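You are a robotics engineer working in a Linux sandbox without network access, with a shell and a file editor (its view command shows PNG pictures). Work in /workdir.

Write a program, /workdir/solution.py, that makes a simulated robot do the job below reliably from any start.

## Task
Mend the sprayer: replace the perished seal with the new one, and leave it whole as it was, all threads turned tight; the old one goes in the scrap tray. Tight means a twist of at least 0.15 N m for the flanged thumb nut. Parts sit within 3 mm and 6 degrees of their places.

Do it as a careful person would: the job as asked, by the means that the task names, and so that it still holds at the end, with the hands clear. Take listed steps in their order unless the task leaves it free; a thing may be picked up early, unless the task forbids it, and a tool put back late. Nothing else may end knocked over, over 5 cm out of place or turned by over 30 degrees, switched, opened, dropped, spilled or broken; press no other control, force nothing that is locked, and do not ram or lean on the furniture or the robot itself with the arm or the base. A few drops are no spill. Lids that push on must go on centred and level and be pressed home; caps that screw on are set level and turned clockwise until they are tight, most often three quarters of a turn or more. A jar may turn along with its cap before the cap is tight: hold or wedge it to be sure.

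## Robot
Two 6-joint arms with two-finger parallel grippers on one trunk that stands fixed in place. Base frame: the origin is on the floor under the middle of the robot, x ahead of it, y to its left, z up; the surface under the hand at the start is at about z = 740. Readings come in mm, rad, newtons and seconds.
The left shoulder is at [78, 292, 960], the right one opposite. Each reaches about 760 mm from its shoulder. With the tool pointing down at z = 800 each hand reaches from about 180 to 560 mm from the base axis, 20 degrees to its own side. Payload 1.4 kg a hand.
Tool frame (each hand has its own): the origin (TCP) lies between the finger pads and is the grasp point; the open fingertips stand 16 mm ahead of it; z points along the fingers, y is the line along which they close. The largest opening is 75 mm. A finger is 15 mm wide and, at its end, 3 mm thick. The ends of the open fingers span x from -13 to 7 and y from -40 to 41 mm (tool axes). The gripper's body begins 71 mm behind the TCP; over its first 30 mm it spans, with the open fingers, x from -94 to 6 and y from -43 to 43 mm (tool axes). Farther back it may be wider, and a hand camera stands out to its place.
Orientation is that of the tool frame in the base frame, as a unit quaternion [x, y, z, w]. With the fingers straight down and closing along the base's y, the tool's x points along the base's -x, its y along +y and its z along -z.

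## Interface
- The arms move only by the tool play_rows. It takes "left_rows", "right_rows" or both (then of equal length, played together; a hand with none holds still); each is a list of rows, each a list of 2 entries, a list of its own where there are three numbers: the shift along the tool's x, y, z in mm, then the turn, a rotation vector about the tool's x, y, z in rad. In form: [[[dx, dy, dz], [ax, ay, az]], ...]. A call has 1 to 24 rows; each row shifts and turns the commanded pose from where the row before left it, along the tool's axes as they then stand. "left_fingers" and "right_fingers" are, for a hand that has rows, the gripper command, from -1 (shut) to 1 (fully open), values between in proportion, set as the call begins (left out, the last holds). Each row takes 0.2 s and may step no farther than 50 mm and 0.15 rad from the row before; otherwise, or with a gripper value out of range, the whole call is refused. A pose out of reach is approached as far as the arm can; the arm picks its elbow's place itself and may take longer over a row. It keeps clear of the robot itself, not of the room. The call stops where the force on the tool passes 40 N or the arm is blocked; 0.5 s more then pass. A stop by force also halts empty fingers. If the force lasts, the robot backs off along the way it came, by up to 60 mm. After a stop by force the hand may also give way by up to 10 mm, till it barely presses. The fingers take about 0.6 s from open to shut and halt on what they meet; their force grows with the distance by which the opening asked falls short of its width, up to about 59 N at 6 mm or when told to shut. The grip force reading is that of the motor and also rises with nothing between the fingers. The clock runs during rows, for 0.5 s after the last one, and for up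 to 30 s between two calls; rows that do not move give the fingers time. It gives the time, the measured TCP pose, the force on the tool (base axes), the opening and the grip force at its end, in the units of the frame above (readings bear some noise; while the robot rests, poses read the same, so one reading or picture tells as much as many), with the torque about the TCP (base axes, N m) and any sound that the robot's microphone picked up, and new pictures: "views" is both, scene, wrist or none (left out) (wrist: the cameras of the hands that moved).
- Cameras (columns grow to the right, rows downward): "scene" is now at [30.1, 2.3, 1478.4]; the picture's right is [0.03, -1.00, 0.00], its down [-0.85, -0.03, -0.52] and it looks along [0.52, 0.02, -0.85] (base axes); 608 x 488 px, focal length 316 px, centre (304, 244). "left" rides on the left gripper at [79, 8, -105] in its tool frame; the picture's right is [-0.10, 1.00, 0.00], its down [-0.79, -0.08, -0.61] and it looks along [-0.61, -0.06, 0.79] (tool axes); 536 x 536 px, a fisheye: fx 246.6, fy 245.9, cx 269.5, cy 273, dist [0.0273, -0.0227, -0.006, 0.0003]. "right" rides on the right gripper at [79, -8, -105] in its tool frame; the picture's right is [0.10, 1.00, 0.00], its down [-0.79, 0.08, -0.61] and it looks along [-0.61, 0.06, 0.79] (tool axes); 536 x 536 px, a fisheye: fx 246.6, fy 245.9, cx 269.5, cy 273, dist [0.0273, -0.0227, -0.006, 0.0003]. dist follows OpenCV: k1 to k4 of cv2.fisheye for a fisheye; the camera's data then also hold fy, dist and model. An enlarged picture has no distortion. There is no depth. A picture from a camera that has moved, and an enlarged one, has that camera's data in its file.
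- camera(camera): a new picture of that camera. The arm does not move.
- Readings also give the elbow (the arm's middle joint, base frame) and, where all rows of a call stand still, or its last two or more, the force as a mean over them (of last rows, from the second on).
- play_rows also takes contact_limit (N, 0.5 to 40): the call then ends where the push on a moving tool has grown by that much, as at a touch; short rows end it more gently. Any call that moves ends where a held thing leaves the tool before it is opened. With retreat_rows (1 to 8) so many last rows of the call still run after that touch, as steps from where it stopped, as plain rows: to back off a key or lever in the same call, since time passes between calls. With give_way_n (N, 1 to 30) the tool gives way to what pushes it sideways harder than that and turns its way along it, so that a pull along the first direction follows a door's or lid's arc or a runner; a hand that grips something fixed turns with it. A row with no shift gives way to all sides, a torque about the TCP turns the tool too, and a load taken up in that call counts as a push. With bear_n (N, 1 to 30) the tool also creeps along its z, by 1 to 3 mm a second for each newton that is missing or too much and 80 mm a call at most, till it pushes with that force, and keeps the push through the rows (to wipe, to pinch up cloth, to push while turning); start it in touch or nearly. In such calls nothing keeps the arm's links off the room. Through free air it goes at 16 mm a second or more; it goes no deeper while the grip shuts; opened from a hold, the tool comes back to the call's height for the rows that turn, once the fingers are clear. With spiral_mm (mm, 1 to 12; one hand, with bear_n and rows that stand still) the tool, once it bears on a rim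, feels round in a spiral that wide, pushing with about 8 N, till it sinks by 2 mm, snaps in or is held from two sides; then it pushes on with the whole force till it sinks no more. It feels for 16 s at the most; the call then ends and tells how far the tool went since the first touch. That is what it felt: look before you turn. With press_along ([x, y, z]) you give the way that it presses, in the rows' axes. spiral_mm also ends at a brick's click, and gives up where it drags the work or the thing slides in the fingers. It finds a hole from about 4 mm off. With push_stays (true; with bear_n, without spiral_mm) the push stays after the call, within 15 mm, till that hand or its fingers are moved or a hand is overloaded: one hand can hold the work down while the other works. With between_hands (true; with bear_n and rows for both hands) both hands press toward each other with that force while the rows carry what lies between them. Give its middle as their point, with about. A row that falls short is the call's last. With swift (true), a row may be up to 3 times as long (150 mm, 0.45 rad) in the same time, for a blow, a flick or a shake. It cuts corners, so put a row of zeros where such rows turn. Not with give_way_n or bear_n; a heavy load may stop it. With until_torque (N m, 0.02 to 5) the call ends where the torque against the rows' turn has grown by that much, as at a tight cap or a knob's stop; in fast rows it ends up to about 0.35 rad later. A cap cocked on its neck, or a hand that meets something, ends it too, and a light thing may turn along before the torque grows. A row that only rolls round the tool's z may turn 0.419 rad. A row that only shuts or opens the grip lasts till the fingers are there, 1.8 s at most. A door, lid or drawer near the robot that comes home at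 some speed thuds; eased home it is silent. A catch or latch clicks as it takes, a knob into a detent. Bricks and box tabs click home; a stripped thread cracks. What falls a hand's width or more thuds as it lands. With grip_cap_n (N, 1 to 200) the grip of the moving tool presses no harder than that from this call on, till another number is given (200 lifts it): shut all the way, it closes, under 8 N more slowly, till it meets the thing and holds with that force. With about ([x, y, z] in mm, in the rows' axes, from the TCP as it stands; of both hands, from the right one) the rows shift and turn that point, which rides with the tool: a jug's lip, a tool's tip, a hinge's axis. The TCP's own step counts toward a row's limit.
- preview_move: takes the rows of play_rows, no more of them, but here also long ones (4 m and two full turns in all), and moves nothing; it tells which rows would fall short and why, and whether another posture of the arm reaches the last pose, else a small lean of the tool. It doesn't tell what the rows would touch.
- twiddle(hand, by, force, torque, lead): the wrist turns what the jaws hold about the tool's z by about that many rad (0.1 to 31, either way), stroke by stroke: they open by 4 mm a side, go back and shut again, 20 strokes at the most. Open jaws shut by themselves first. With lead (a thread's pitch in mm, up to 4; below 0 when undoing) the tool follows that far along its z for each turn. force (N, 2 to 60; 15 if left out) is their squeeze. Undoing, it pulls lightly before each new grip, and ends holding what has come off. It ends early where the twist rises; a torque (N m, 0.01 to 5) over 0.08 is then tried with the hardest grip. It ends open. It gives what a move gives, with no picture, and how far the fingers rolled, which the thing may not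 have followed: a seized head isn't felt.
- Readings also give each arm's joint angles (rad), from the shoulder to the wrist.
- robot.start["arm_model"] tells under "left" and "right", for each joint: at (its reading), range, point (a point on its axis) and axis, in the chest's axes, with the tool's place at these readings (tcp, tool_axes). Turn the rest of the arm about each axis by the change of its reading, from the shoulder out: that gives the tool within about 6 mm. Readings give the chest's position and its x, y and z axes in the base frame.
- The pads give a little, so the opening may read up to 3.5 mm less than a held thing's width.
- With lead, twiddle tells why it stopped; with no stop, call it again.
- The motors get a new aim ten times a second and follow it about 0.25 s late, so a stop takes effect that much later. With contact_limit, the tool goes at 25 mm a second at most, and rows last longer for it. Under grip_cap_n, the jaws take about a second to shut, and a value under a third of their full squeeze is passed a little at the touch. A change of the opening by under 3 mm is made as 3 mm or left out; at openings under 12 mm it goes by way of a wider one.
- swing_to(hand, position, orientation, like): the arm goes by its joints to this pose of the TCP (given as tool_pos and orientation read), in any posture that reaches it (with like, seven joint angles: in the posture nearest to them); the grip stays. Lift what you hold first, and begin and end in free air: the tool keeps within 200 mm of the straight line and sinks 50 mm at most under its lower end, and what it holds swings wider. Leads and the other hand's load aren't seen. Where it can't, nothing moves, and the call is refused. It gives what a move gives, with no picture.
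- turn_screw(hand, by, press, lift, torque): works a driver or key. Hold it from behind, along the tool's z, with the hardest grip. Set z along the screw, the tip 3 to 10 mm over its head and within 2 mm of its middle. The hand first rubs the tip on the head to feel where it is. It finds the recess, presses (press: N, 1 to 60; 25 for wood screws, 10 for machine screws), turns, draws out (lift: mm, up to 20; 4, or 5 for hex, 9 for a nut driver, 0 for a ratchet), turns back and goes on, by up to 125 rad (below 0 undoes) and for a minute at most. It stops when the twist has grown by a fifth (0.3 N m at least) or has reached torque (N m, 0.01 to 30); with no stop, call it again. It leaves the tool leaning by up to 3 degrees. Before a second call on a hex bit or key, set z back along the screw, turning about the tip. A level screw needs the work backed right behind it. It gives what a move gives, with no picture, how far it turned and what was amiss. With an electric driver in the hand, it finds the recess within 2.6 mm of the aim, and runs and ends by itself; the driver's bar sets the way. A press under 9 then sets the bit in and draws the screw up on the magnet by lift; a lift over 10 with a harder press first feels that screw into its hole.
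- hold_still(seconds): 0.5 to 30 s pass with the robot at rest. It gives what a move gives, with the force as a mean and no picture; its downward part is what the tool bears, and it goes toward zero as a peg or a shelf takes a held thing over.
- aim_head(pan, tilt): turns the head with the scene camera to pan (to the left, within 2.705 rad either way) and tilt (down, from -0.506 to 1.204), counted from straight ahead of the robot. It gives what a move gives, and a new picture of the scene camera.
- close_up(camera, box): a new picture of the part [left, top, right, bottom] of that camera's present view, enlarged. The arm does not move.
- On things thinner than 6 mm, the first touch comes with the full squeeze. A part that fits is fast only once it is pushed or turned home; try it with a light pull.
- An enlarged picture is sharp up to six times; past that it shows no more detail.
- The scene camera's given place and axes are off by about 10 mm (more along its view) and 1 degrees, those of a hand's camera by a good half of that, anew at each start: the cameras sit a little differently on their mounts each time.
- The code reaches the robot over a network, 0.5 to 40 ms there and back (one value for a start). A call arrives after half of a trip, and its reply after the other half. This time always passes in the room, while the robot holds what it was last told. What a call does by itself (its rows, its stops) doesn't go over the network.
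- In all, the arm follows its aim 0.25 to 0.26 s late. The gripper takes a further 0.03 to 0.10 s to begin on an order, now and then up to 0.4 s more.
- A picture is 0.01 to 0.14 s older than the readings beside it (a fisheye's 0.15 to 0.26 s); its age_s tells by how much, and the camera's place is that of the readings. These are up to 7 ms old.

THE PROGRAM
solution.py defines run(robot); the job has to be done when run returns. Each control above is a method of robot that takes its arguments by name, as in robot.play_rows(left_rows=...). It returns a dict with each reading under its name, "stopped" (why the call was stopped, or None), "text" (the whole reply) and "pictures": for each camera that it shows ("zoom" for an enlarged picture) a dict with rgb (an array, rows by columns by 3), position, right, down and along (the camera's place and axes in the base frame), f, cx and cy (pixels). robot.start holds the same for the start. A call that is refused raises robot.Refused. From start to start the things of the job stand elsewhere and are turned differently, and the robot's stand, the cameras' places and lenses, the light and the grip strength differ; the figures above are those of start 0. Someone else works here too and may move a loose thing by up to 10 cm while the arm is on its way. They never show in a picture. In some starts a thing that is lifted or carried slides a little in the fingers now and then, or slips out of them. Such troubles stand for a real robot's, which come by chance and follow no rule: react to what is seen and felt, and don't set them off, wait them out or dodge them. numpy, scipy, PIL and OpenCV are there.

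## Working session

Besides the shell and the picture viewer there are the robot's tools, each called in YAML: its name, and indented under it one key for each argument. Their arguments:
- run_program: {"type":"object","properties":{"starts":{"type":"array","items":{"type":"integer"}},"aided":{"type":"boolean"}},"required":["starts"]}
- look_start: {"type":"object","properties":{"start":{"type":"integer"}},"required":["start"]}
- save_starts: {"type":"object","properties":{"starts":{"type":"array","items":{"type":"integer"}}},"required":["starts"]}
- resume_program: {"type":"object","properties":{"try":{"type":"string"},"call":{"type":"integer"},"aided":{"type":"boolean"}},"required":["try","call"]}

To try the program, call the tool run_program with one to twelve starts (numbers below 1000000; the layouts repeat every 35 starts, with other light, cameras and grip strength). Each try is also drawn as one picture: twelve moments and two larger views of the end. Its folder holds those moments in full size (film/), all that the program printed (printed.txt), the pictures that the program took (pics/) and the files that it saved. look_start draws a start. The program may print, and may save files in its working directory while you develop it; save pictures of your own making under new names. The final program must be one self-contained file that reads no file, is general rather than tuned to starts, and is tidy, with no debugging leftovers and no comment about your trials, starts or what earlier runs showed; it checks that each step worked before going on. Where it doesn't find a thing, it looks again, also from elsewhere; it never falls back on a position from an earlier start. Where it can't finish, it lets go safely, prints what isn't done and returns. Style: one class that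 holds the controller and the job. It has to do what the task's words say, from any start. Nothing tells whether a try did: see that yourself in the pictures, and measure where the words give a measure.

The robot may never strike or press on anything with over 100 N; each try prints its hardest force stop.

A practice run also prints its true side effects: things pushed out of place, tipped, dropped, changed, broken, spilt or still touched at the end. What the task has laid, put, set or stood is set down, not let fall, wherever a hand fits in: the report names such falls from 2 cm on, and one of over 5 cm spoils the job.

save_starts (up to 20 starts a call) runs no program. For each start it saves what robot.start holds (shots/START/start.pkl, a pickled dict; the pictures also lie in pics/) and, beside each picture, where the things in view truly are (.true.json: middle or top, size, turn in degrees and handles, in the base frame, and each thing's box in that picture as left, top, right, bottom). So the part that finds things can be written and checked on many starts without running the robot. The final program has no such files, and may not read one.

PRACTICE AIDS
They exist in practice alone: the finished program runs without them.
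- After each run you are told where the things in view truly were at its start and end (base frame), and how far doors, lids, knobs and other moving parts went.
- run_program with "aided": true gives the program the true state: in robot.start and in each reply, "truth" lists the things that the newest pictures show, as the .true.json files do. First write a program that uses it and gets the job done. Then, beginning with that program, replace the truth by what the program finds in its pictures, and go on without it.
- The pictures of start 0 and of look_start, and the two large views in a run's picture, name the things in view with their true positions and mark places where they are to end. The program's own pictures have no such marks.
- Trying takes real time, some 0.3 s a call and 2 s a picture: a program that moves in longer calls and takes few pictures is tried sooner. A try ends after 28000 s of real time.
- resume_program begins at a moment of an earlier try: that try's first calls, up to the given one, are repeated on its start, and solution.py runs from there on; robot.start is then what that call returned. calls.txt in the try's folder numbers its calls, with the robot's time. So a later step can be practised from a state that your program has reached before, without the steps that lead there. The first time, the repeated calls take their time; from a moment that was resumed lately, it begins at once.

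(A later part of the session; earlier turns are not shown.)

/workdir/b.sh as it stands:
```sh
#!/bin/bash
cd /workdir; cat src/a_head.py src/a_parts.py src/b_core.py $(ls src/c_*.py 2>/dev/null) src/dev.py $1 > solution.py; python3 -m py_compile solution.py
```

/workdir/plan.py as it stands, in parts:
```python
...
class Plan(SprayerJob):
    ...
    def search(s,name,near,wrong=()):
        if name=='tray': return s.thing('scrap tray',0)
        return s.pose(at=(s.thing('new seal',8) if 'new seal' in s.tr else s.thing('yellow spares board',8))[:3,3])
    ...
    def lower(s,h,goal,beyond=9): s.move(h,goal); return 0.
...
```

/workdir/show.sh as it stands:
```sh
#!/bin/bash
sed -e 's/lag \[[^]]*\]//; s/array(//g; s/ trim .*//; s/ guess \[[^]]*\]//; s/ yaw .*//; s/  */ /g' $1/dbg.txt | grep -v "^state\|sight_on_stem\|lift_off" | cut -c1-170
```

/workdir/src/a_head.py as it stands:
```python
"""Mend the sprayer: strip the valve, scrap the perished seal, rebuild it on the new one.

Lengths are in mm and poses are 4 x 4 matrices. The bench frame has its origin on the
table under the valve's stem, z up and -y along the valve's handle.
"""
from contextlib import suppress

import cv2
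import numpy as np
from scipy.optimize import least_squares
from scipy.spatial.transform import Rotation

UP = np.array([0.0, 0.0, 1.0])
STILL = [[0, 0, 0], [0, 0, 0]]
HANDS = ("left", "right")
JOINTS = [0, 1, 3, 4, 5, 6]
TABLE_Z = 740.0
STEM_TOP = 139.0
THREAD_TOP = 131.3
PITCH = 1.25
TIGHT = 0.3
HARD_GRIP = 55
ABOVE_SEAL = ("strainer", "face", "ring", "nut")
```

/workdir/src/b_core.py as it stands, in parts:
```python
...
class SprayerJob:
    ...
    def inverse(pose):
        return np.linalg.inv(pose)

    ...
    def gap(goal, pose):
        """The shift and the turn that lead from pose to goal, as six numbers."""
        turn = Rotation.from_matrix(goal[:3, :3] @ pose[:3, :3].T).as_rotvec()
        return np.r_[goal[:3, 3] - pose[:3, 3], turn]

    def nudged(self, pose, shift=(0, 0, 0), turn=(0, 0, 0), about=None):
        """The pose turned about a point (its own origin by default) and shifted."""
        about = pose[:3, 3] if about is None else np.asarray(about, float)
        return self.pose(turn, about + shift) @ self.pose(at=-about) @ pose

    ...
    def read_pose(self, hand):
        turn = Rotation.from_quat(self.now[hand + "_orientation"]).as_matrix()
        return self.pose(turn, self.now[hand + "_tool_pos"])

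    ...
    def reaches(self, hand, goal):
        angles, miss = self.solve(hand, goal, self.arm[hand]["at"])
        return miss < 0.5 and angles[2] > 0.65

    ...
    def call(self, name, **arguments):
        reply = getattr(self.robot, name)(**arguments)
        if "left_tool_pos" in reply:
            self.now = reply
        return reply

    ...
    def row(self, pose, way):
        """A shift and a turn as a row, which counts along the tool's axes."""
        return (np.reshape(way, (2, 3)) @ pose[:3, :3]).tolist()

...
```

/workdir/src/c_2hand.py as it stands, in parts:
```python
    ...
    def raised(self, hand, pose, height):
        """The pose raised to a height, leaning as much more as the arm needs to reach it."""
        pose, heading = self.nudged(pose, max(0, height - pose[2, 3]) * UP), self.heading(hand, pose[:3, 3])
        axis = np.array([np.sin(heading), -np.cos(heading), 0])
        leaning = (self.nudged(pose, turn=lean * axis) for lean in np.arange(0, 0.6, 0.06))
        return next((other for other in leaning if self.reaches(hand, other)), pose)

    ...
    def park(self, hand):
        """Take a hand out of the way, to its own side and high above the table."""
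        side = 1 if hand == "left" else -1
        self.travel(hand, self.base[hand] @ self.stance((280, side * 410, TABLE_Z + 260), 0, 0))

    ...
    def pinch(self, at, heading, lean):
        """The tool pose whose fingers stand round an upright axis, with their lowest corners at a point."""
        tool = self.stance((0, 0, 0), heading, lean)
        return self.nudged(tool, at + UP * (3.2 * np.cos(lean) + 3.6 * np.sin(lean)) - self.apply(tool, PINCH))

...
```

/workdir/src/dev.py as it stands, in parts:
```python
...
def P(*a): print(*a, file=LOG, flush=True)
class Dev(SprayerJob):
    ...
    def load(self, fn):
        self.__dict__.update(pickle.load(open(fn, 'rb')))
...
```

View /workdir/runs/025_start58/film.png

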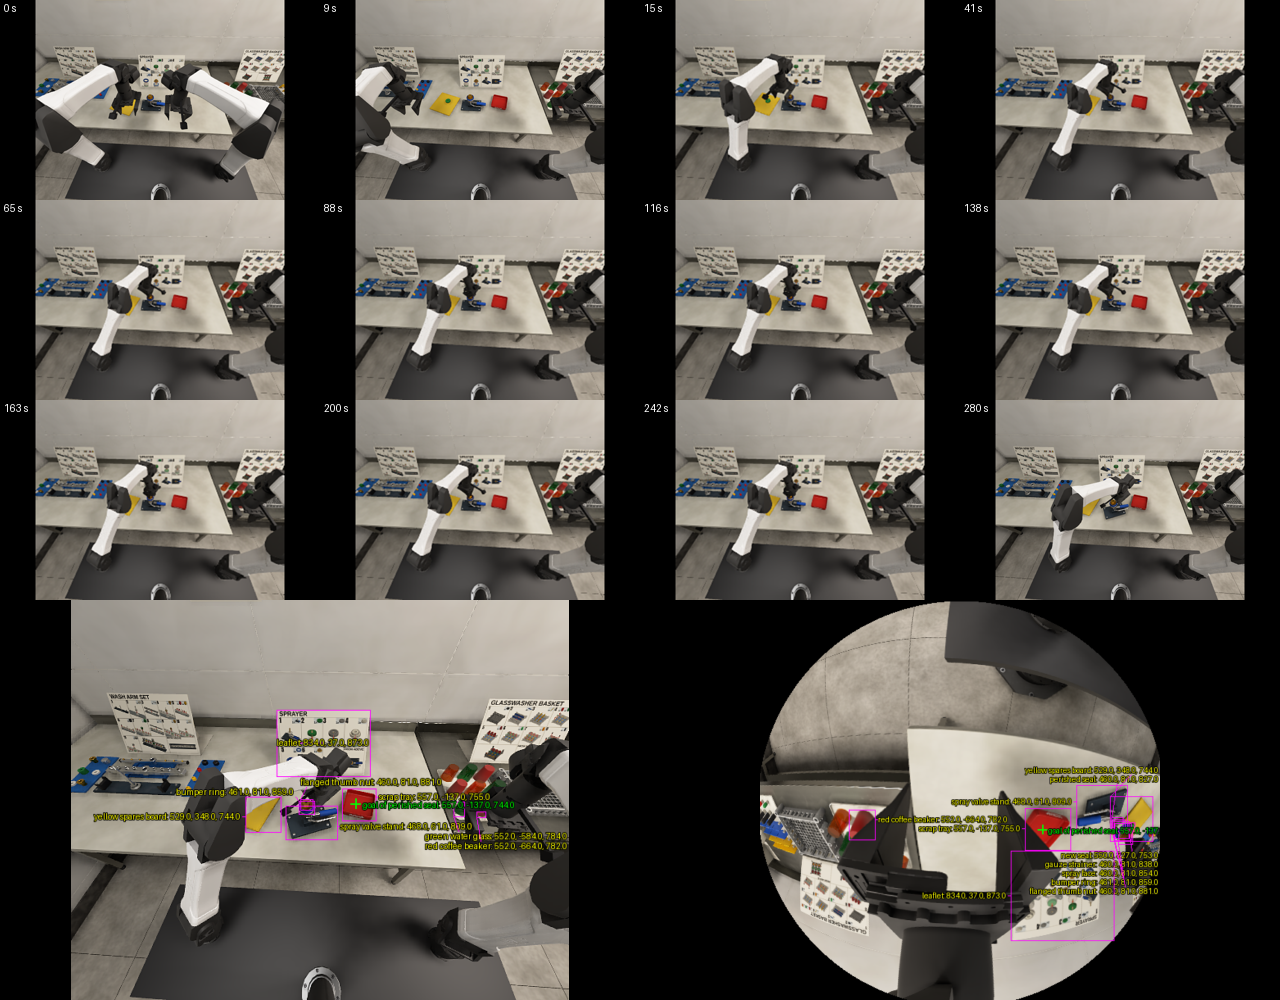

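```bash
cd /workdir && for s in 39 36; do echo "== $s"; ./show.sh runs/025_start$s | grep -v "fingers 0 34\|swing\|twist\|comes_away\| stand [lr]" > /tmp/l; grep "set_down" /tmp/l; awk '/mount_part strainer/{f=1} f{print}' /tmp/l | grep -v "^ *File\|~~\|\^^\|process_time" | head -50; done; grep -h -A0 -B1 "lift_off ring" runs/02[45]*/dbg.txt | grep "fit ring" | sed -e 's/array(//g; s/  */ /g' | cut -c1-150
```

```text
== 39
[118-126 t265.2] set_down left [-90.0, -110.0, 0.0] -1.65 -> True
[146-154 t296.2] set_down left [-120.0, 40.0, 0.0] -1.65 -> True
[171-178 t324.5] set_down left [-120.0, -40.0, 0.0] -1.34 -> True
[195-203 t357.2] set_down left [0.0, 220.0, 8.0] -0.35 -> True
[239-247 t421.8] set_down right [-48.81, -266.28, 4.0] 0.22 -> True
[293-339 t519.1] mount_part strainer -> True
choose left 0.18 [-2.13 0.87] -0.73 stem [389.18 11.82 740. ]
 [344] fit face q0.07 None true [-176.0, -31.0, 0.0] tilt 0
[344-344 t531.1] spot . face [-120.28, -39.05, 2.13] . . -> [-167.3, -33.8, 0.7]
 [361] fit face q0.00 None true [-177.0, -31.0, 0.0] tilt 0
[361-361 t536.2] spot . face [-167.27, -33.79, 0.67] . . -> None
[365-365 t543.0] spot . face [-100.0, -80.0, 4.0] . . -> None
[366-366 t543.0] spot . face [-100.0, 80.0, 4.0] . . -> None
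[367-367 t543.0] spot . face [-100.0, -240.0, 4.0] . . -> None
[368-368 t543.0] spot . face [60.0, -80.0, 4.0] . . -> [41.3, 2.8, 4.2]
[361-368 t543.0] search face [-167.27, -33.79, 0.67] . -> [41.3, 2.8, 4.2]
 [373] fit face q0.13 None true [-177.0, -31.0, 0.0] tilt 0
[373-373 t550.7] spot . face [41.26, 2.79, 4.2] . . -> None
[377-377 t558.3] spot . face [60.0, 80.0, 4.0] . . -> [26.9, 8.1, 4.0]
[373-377 t558.3] search face [41.26, 2.79, 4.2] . -> [26.9, 8.1, 4.0]
 [382] fit face q0.40 None true [-177.0, -31.0, 0.0] tilt 0
[382-382 t565.5] spot . face [26.89, 8.05, 3.99] . . -> None
[386-386 t572.8] spot . face [60.0, 80.0, 4.0] . . -> None
[387-387 t572.8] spot . face [60.0, -80.0, 4.0] . . -> None
[388-388 t572.8] spot . face [-100.0, 80.0, 4.0] . . -> None
[389-389 t572.8] spot . face [-100.0, -80.0, 4.0] . . -> None
[390-390 t572.8] spot . face [60.0, 240.0, 4.0] . . -> None
[391-391 t572.8] spot . face [60.0, -240.0, 4.0] . . -> None
[392-392 t572.8] spot . face [-100.0, 240.0, 4.0] . . -> None
[393-393 t572.8] spot . face [-100.0, -240.0, 4.0] . . -> None
[394-394 t572.8] spot . face [60.0, 400.0, 4.0] . . -> None
[395-395 t572.8] spot . face [60.0, -400.0, 4.0] . . -> None
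[396-396 t572.8] spot . face [-100.0, 400.0, 4.0] . . -> None
[397-397 t572.8] spot . face [-100.0, -400.0, 4.0] . . -> None
[399-399 t578.6] spot . face [60.0, 80.0, 4.0] . . -> None
[402-402 t587.8] spot . face [60.0, -80.0, 4.0] . . -> None
[405-405 t596.8] spot . face [-100.0, 80.0, 4.0] . . -> [-177.3, -26.6, 3.7]
[382-405 t596.8] search face [26.89, 8.05, 3.99] . -> [-177.3, -26.6, 3.7]
[339-423 t596.8] take_lying left face 0.18 -> False
[423-441 t596.8] take_lying left face 0.3 -> False
 SHORT 459 ["right hand out of reach, approached as far as the arm can: row 21 (row 21: the arm would meet the robot's body; short by 6.0 mm and 0.0 rad)"]
 SHORT 461 ["right hand out of reach, approached as far as the arm can: row 2 (row 2: the arm would meet the robot's body; short by 4.0 mm and 0.0 rad)"]
 SHORT 463 ["right hand out of reach, approached as far as the arm can: row 2 (row 2: the arm would meet the robot's body; short by 10.0 mm and 0.0 rad)"]
choose left 0.18 [-2.13 0.87] -0.73 stem [389.18 11.82 740. ]
[465-483 t620.2] take_lying left face 0.18 -> False
[483-501 t620.2] take_lying left face 0.3 -> False
[501-518 t620.2] take_lying right face 0.3 -> False
 [538] fit face q0.00 None true [-177.0, -31.0, 0.0] tilt 0
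[538-538 t627.1] spot . face [-177.26, -26.55, 3.7] . . -> None
[542-542 t633.9] spot . face [-100.0, -80.0, 4.0] . . -> None
[543-543 t633.9] spot . face [-100.0, 80.0, 4.0] . . -> None
[544-544 t633.9] spot . face [-100.0, -240.0, 4.0] . . -> None
[545-545 t633.9] spot . face [60.0, -80.0, 4.0] . . -> [41.3, 2.8, 4.2]
[538-545 t633.9] search face [-177.26, -26.55, 3.7] . -> [41.3, 2.8, 4.2]
 [550] fit face q0.47 None true [-177.0, -31.0, 0.0] tilt 0
== 36
[133-141 t264.3] set_down left [50.0, 140.0, 0.0] -0.28 -> True
[163-170 t295.2] set_down left [-120.0, -80.0, 0.0] -1.51 -> True
[187-195 t325.6] set_down left [-110.0, 10.0, 0.0] -1.49 -> True
[224-231 t355.0] set_down left [-60.0, -170.0, 0.0] -1.35 -> True
[262-270 t406.8] set_down right [4.95, -287.7, 4.0] 0.21 -> True
[310-353 t501.6] mount_part strainer -> True
choose left 0.18 [-2.18 0.92] -0.68 stem [363.15 58.62 740. ]
 [358] fit face q0.94 ([-111.36, 13.18, 0.19]), [-0.03, 0.1 ])) true [-109.0, 13.0, 0.0] tilt 0
[364 t517.2] fingers 0 18 l [-109.69 12.03 31.19] F [0.1, -0.1, 0.4] T [-0.03, -0.02, -0.02] w 38.9 16.2
 [367] fit face q0.88 ([-109.8 , 14.87, 24.57]), [-0.38, 0.33])) true [-108.0, 15.0, 24.0] tilt 0
[353-367 t518.8] take_lying left face 0.18 -> True
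[353-367 t518.8] fetch face left 0.18 -> None
 [370] fit face q0.92 ([ 0.97, -0.35, 161.01]), [-0.15, -0.08])) true [0.0, -2.0, 162.0] tilt 0
 [376] fit face q0.89 ([ -0.5 , 0.74, 144.08]), [ 0.1 , -0.14])) true [0.0, 3.0, 144.0] tilt 0
[367-385 t547.6] thread_on -> True
[385-391 t553.7] lower left . -> -1.5
[367-391 t553.7] put_on face -> None
 [395] fit face q0.92 ([ 0.44, -1.16, 104.97]), [-0.01, -0.13])) true [0.0, 1.0, 104.0] tilt 0
[391-395 t556.1] seated face -> True
[353-395 t556.1] mount_part face -> True
choose left 0.18 [-2.18 0.92] -0.68 stem [363.15 58.62 740. ]
 SHORT 398 ["left hand out of reach, approached as far as the arm can: row 19 (row 19: the arm would meet the robot's body; short by 12.0 mm and 0.0 rad)"]
 SHORT 400 ["left hand out of reach, approached as far as the arm can: row 3 (row 3: the arm would meet the robot's body; short by 12.0 mm and 0.0 rad)"]
 SHORT 402 ["left hand out of reach, approached as far as the arm can: row 3 (row 3: the arm would meet the robot's body; short by 12.0 mm and 0.017 rad)"]
choose left 0.18 [-2.18 0.92] -0.68 stem [363.15 58.62 740. ]
[403-421 t569.4] take_lying left ring 0.18 -> False
[421-439 t569.4] take_lying left ring 0.3 -> False
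 SHORT 444 ["right hand out of reach, approached as far as the arm can: row 23 (row 23: the arm would meet the robot's body; short by 7.0 mm and 0.017 rad)"]
 SHORT 446 ["right hand out of reach, approached as far as the arm can: row 3 (row 3: the arm would meet the robot's body; short by 10.0 mm and 0.0 rad)"]
 SHORT 448 ["right hand out of reach, approached as far as the arm can: row 2 (row 2: the arm would meet the robot's body; short by 9.0 mm and 0.0 rad)"]
choose left 0.18 [-2.18 0.92] -0.68 stem [363.15 58.62 740. ]
[450-468 t594.2] take_lying left ring 0.18 -> False
[468-486 t594.2] take_lying left ring 0.3 -> False
[486-504 t594.2] take_lying right ring 0.3 -> False
[504-522 t594.2] take_lying left ring 0.1 -> False
[522-540 t594.2] take_lying right ring 0.1 -> False
[540-558 t594.2] take_lying left ring 0.55 -> False
[558-576 t594.2] take_lying right ring 0.55 -> False
Traceback (most recent call last):
<run_path>.Unfinished: the ring lies out of reach

wall 01:38:43 cpu 60.848462772
 [148] fit ring q0.81 ([ 3.64, -1.21, 154.02]), [-2.18, -0.04])) guess [ -0.37 0.03 156.76] true [0.0, 1.0, 157.0] tilt 0 yaw -90.0
 [145] fit ring q0.83 ([ 0.64, -0.01, 154.05]), [-1.5 , -0.48])) guess [ -1.45 1.35 154.1 ] true [-2.0, 1.0, 154.0] tilt 0 yaw -90.0
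 [137] fit ring q0.90 ([ 0.97, -0.54, 158.59]), [-0.43, -0.12])) guess [ 1. -0.04 156.35] true [1.0, 0.0, 158.0] tilt 0 yaw -91.0
 [183] fit ring q0.71 ([ 2.94, -2.88, 157.41]), [-0.85, 1.46])) guess [ -0.41 0.42 158.11] true [-1.0, 0.0, 158.0] tilt 0 yaw -89.0
 [136] fit ring q0.92 ([ -1.33, -0.42, 152.38]), [0.47, 0.02])) guess [ -0.71 0.04 153.63] true [-1.0, 0.0, 151.0] tilt 0 yaw -89.0
 [143] fit ring q0.86 ([ 1.88, -0.65, 154.43]), [0.15, 1.22])) guess [ -0.14 0.41 154.65] true [0.0, 1.0, 155.0] tilt 0 yaw -89.0
 [189] fit ring q0.90 ([ -0.18, -0.49, 158.73]), [0.41, 0.13])) guess [ 0.1 0.03 157.23] true [0.0, 1.0, 158.0] tilt 0 yaw -89.0
 [142] fit ring q0.93 ([ 1.11, 0.65, 160.64]), [-1.24, 0.19])) guess [ 1.76 -0.64 159.36] true [0.0, 0.0, 160.0] tilt 0 yaw -91.0
 [129] fit ring q0.85 ([ 0.05, -0.21, 157.54]), [0.15, 0.49])) guess [ 0.74 -1.09 158.09] true [1.0, 0.0, 157.0] tilt 0 yaw -88.0
 [168] fit ring q0.92 ([ 0.05, 0.77, 160.47]), [0.11, 0.26])) guess [ -0.23 -0.41 155.54] true [1.0, -1.0, 159.0] tilt 0 yaw -89.0
 [157] fit ring q0.90 ([ 0.36, -0.44, 156.52]), [-1.48, -1.32])) guess [ -0.48 0.33 155.99] true [-1.0, 0.0, 156.0] tilt 0 yaw -92.0
 [140] fit ring q0.89 ([ 0.74, -0.38, 156.12]), [-0.03, 0.03])) guess [ -0.05 0.28 155.98] true [1.0, 0.0, 153.0] tilt 0 yaw -90.0
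 [138] fit ring q0.77 ([ 3.14, -1.03, 146.59]), [-1.92, 0.33])) guess [ -0.98 0.37 152.87] true [-1.0, 1.0, 150.0] tilt 1 yaw -90.0
 [145] fit ring q0.90 ([ -0.46, -0.17, 156.79]), [ 0.28, -0.67])) guess [ 0.04 -0.5 154.1 ] true [0.0, 0.0, 154.0] tilt 0 yaw -91.0
 [137] fit ring q0.87 ([ 0.46, -1.01, 157.07]), [-0.73, 0.07])) guess [ -1.14 0.92 155.4 ] true [-1.0, 0.0, 157.0] tilt 0 yaw -89.0
 [158] fit ring q0.92 ([ -0.31, -2. , 150.01]), [-0.57, -0.13])) guess [ -1.44 0.43 152.66] true [0.0, 1.0, 149.0] tilt 0 yaw -90.0
 [151] fit ring q0.83 ([ 1.85, -1.93, 156.11]), [-1.72, -1.34])) guess [ 1.7 -0.98 155.63] true [1.0, -1.0, 156.0] tilt 0 yaw -91.0
 [153] fit ring q0.88 ([ 0.09, -0.43, 158.49]), [-1.08, -1.91])) guess [ -1.05 -0.83 156.01] true [0.0, 2.0, 157.0] tilt 0 yaw -91.0
 [140] fit ring q0.89 ([ 0.45, 0.05, 156.57]), [ 0.07, -0.6 ])) guess [ 0.27 0.25 155.2 ] true [0.0, 0.0, 155.0] tilt 0 yaw -90.0
```

View /workdir/runs/025_start39/film.png

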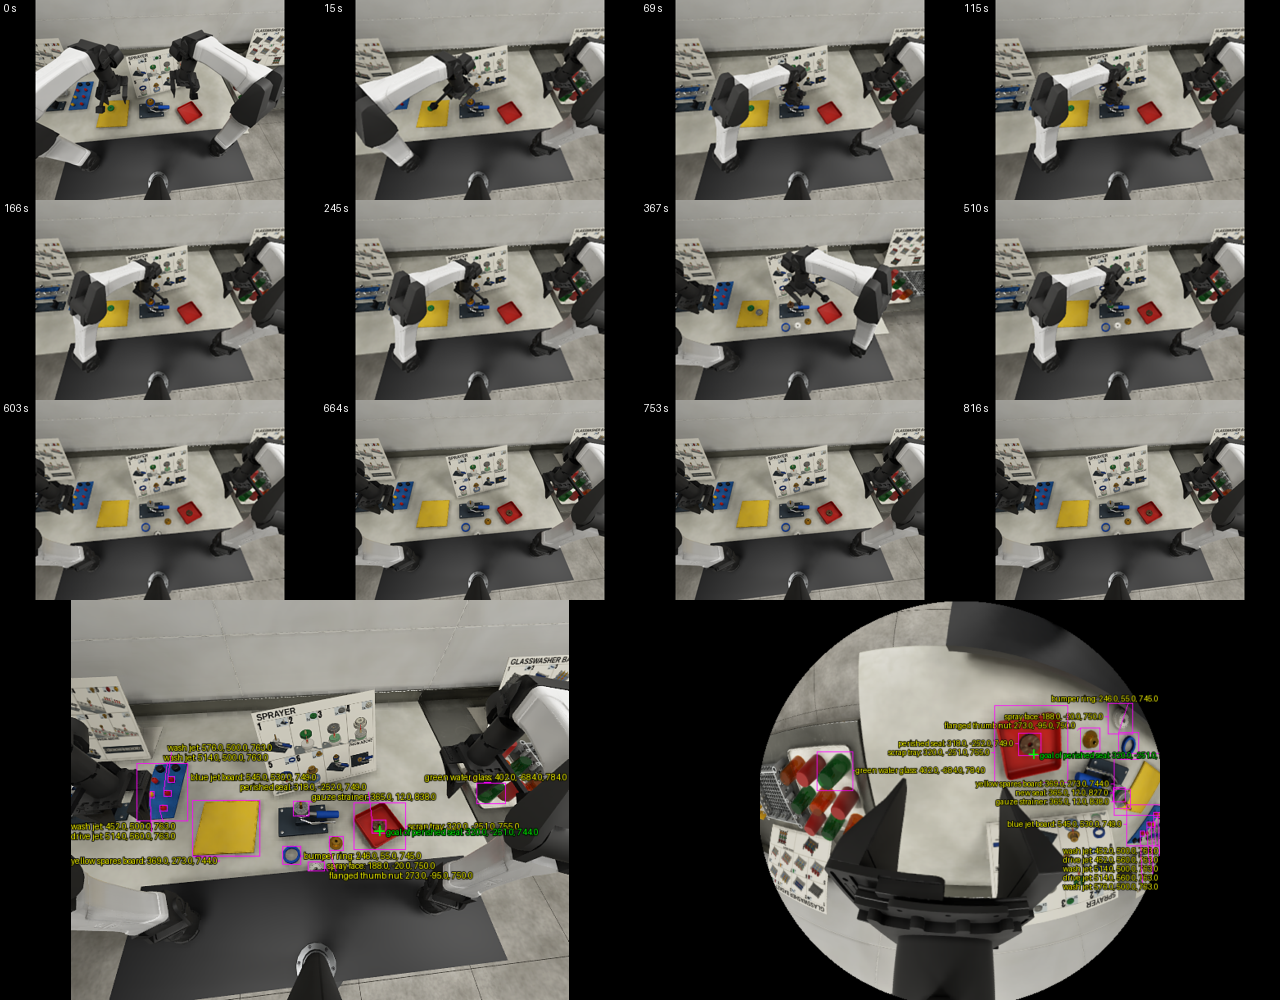

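```bash
cd /workdir && ls runs/025_start36/*.pkl runs/025_start39/*.pkl; cat > e16.py <<'E'
def run(robot):
    j=Dev(robot)
    for h in HANDS: j.park(h)
    R=j.room
    def test(h,x,y,z,hd,lean,show=False):
        T=R@j.pinch(np.array([x,y,740.+z]),hd,lean)
        hi=j.nudged(T,170*UP)
        if not j.reaches(h,T): return 'r'
        poses=[j.read_pose(h),j.inverse(R)@j.raised(h,T,200),j.inverse(R)@T]
        rows=[j.row(a,j.gap(b,a)) for a,b in zip(poses,poses[1:])]
        t=j.call('preview_move',**{h+'_rows':rows})['text']
        if show: P(t)
        return 'B' if "robot's body" in t else '?' if 'short' in t and 'no row' not in t.lower() else '.'
    test('left',200,0,3,-0.5,0.2,True); test('left',300,0,3,-1.5,0.2,True); test('left',160,0,3,-1.5,0.2,True)
    hds=np.arange(-3.2,0.1,0.4)
    P('headings',hds)
    for y in (0,):
      for lean in (0,0.25,0.55,0.85):
        for x in (150,175,200,225,250,275,300):
            P('y',y,'lean',lean,'x',x,' '.join(test('left',x,y,3,hd,lean) for hd in hds))
E
./b.sh e16.py
```

```text
runs/025_start36/st0024_remove.pkl
runs/025_start36/st0040_unscrew.pkl
runs/025_start36/st0143_remove.pkl
runs/025_start36/st0172_remove.pkl
runs/025_start36/st0197_remove.pkl
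runs/025_start36/st0233_remove.pkl
runs/025_start36/st0259_scrap.pkl
runs/025_start36/st0272_mount_part.pkl
runs/025_start36/st0310_mount_part.pkl
runs/025_start36/st0353_mount_part.pkl
runs/025_start36/st0395_mount_part.pkl
runs/025_start36/st0403_mount_part.pkl
runs/025_start36/st0449_mount_part.pkl
runs/025_start36/state.pkl
runs/025_start39/st0011_remove.pkl
runs/025_start39/st0027_unscrew.pkl
runs/025_start39/st0128_remove.pkl
runs/025_start39/st0156_remove.pkl
runs/025_start39/st0180_remove.pkl
runs/025_start39/st0205_remove.pkl
runs/025_start39/st0236_scrap.pkl
runs/025_start39/st0249_mount_part.pkl
runs/025_start39/st0293_mount_part.pkl
runs/025_start39/st0339_mount_part.pkl
runs/025_start39/st0464_mount_part.pkl
runs/025_start39/st0607_mount_part.pkl
runs/025_start39/state.pkl
```

run_program:
  starts: [4]
  aided: true

```text
start 4: the program ran to its end; ended at 10 s after 221 calls; force stops 0; side effects: none; picture: runs/026_start4/film.png
truly, at the start (base frame, mm): new seal middle [404.0, 295.0, 753.0], turned 142.0 degrees; gauze strainer middle [365.0, 11.0, 838.0], turned -90.0 degrees; spray face middle [365.0, 11.0, 854.0], turned -90.0 degrees; bumper ring middle [365.0, 11.0, 859.0], turned -90.0 degrees; flanged thumb nut middle [365.0, 11.0, 874.0], turned -90.0 degrees; perished seal middle [365.0, 11.0, 827.0], turned -90.0 degrees; scrap tray top [320.0, -251.0, 744.0], turned 113.0 degrees; scrap tray middle [320.0, -251.0, 755.0], turned -67.0 degrees; spray valve stand middle [365.0, -10.0, 809.0], turned -90.0 degrees; yellow spares board middle [369.0, 273.0, 744.0], turned -93.0 degrees; leaflet middle [613.0, -74.0, 873.0], turned -78.0 degrees
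truly, at the end (base frame, mm): new seal middle [404.0, 295.0, 753.0], turned 142.0 degrees; gauze strainer middle [365.0, 11.0, 838.0], turned -90.0 degrees; spray face middle [365.0, 11.0, 854.0], turned -90.0 degrees; bumper ring middle [365.0, 11.0, 859.0], turned -90.0 degrees; flanged thumb nut middle [365.0, 11.0, 874.0], turned -90.0 degrees; perished seal middle [365.0, 11.0, 827.0], turned -90.0 degrees; scrap tray top [320.0, -251.0, 744.0], turned 113.0 degrees; scrap tray middle [320.0, -251.0, 755.0], turned -67.0 degrees; wash jet middle [452.0, 500.0, 763.0], turned 90.0 degrees; yellow spares board middle [369.0, 273.0, 744.0], turned -93.0 degrees; drive jet middle [452.0, 560.0, 763.0], turned 90.0 degrees; wash jet middle [514.0, 500.0, 763.0], turned 90.0 degrees; drive jet middle [514.0, 560.0, 763.0], turned 90.0 degrees; green water glass middle [402.0, -684.0, 784.0], turned 90.0 degrees; blue jet board middle [545.0, 530.0, 749.0], turned -90.0 degrees; wash jet middle [576.0, 500.0, 763.0], turned 90.0 degrees
```

```bash
cd /workdir && cat runs/026_start4/dbg.txt; python3 - <<'E'
import pickle,numpy as np
s=pickle.load(open('shots/4/start.pkl','rb'))
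print([k for k in s]); print({k:v for k,v in s['arm_model'].items() if k not in('left','right')}); print(s['arm_model']['left'])
E
```

```text
left hand would fall short: row 2 (row 2: the arm would meet the robot's body; short by 63.0 mm and 0.0 rad; no clear posture reaches the last pose from here; it does with the tool turned by [0.122, 0.227, 0.0] rad about the base axes)
every row is in reach
left hand would fall short: row 2 (row 2: the arm would meet the robot's body; short by 118.0 mm and 0.0 rad; no clear posture reaches the last pose from here)
headings [-3.2 -2.8 -2.4 -2.  -1.6 -1.2 -0.8 -0.4 -0. ]
y 0 lean 0 x 150 r B B B B B B B B
y 0 lean 0 x 175 r B B B B B B B .
y 0 lean 0 x 200 r B B B B B B . .
y 0 lean 0 x 225 r B B B B . . . .
y 0 lean 0 x 250 r B B B . . . . .
y 0 lean 0 x 275 r . . . . . . . .
y 0 lean 0 x 300 r . . . . . . . .
y 0 lean 0.25 x 150 r B B B B B B B B
y 0 lean 0.25 x 175 r B B B B B B B B
y 0 lean 0.25 x 200 r B B B B B B B B
y 0 lean 0.25 x 225 r B B B B B B B B
y 0 lean 0.25 x 250 r B B . . . B B B
y 0 lean 0.25 x 275 r . . . . . . B B
y 0 lean 0.25 x 300 r . . . . . . . .
y 0 lean 0.55 x 150 r B B B B B B B B
y 0 lean 0.55 x 175 r B B B B B B B B
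y 0 lean 0.55 x 200 r B B B B B B B B
y 0 lean 0.55 x 225 r . B B B B B B B
y 0 lean 0.55 x 250 r . . . . . B B B
y 0 lean 0.55 x 275 r r . . . . . B B
y 0 lean 0.55 x 300 r r . . . . . B B
y 0 lean 0.85 x 150 r B B B B B B B B
y 0 lean 0.85 x 175 r r B B B B B B B
y 0 lean 0.85 x 200 r r B B B B B B B
y 0 lean 0.85 x 225 r r . . . B B B B
y 0 lean 0.85 x 250 r r . . . . B B B
y 0 lean 0.85 x 275 r r . . . . B B B
y 0 lean 0.85 x 300 r r . . . . . B B
['stopped', 'text', 'time_s', 'left_tool_pos', 'left_orientation', 'left_force', 'left_ft_torque', 'left_grip_width', 'left_grasp_force', 'left_joint angles', 'left_elbow', 'right_tool_pos', 'right_orientation', 'right_force', 'right_ft_torque', 'right_grip_width', 'right_grasp_force', 'right_joint angles', 'right_elbow', 'chest position', 'chest axes', 'head pan, tilt', 'pictures', 'arm_model']
{}
{'at': [0.67823, 0.11292, 0.00017, 1.54497, 1.48196, 1.56643, 0.67562], 'range': [[-2.58309, 3.01942], [-1.53589, 2.05949], [0.0, 0.0], [0.03491, 3.05433], [-1.53589, 1.53589], [0.03491, 3.10669], [-2.05949, 2.05949]], 'point': [[60.0, 300.0, -40.9], [75.6, 287.4, 0.0], [75.6, 287.4, 0.0], [98.7, 268.8, 262.3], [292.8, 112.3, 300.8], [323.7, 87.5, 226.9], [292.9, 112.1, 191.5]], 'axis': [[0.0, 0.0, -1.0], [0.6275, 0.7787, 0.0], [0.0, 0.0, 0.0], [0.6275, 0.7787, 0.0], [0.6275, 0.7787, 0.0], [0.7787, -0.6275, 0.0019], [0.0013, 0.0046, 1.0]], 'slides': [False, False, False, False, False, False, False], 'tcp': [248.7, 111.6, 60.6], 'tool_axes': [[-1.0, 0.0026, 0.0013], [0.0026, 1.0, -0.0046], [-0.0013, -0.0046, -1.0]]}
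```

View /workdir/runs/025_start39/pics/000_left.png

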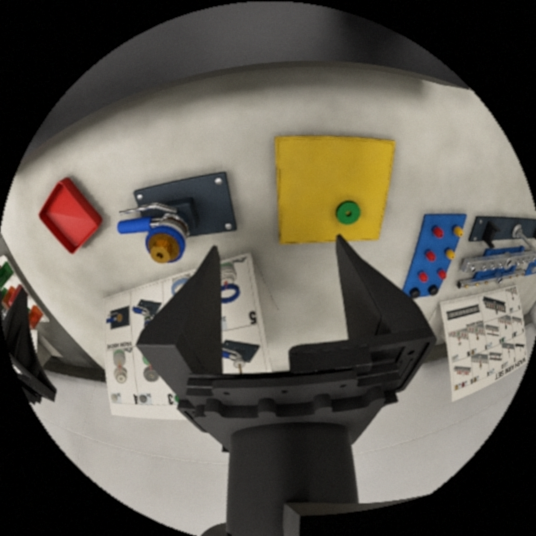

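```bash
cd /workdir && python3 - <<'E'
import glob,json,re,numpy as np
o=[]
for n in range(35):
    T={}
    for f in glob.glob(f'shots/{n}/pics/*.true.json'):
        for t in json.load(open(f))['things']:
            if 'centre' in t: T.setdefault(t['name'],[]).append(t)
    s=T['spray valve stand'][0]['centre']
    L=[(t['centre'][0]-s[0],t['centre'][1]-s[1]-21,t['yaw'],t.get('tilt'),t.get('size')) for t in T.get('leaflet',[]) if abs(t['centre'][1]-s[1])<250][:1]
    if L: o.append(L[0])
print(sorted(o)[:8],len(o))
for R in sorted(glob.glob('runs/02[0-5]*')):
    last={}
    for l in open(R+'/dbg.txt'):
        m=re.search(r'fit (\w+(?: seal)?) q.* true \[([^]]*)\]',l)
        if m:
            p=np.array([float(x) for x in m[2].split(',')])
            if m[1] in last and p[2]<12 and last[m[1]][2]<12 and np.linalg.norm(p-last[m[1]])>15: print(R,m[1],last[m[1]],p,round(np.linalg.norm(p-last[m[1]])))
            last[m[1]]=p
    print(R,'drops',[l.split('LOCATE')[1][:40] for l in open(R+'/dbg.txt') if 'LOCATE' in l]) if 'LOCATE' in open(R+'/dbg.txt').read() else 0
E
grep -h "fit new seal .* None" runs/02[0-5]*/dbg.txt | cut -c1-160
```

```text
[(240.0, -79.0, -94.0, 0, [420.0, 193.0, 265.0]), (248.0, -85.0, -78.0, 0, [420.0, 193.0, 265.0]), (289.0, 36.0, -84.0, 0, [420.0, 193.0, 265.0]), (297.0, -30.0, -107.0, 0, [420.0, 193.0, 265.0]), (301.0, -39.0, -82.0, 0, [420.0, 193.0, 265.0]), (304.0, 8.0, -94.0, 0, [420.0, 193.0, 265.0])] 6
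runs/024_start2 nut [-104.  -80.    0.] [-132.  -72.    0.] 29
runs/024_start26 drops [' strainer l [-108.94    3.73  170.94] la']
runs/024_start6 strainer [-136. -218.    0.] [-170. -255.    0.] 50
runs/025_start39 face [-119.  -35.    0.] [-176.  -31.    0.] 57
runs/025_start42 drops [' nut r [-56.16  23.76 176.  ] lag [  4. ', " '+name); self.look('scene'); P('   ',se"]
runs/025_start51 face [-108.   11.    0.] [-146.   76.    0.] 75
runs/025_start54 strainer [-109.   -4.    0.] [-128.   58.    0.] 65
runs/025_start67 old seal [-117.  -49.    0.] [-178.  -43.    0.] 61
runs/025_start69 old seal [-117.  -61.    0.] [-186.  -57.    0.] 69
```

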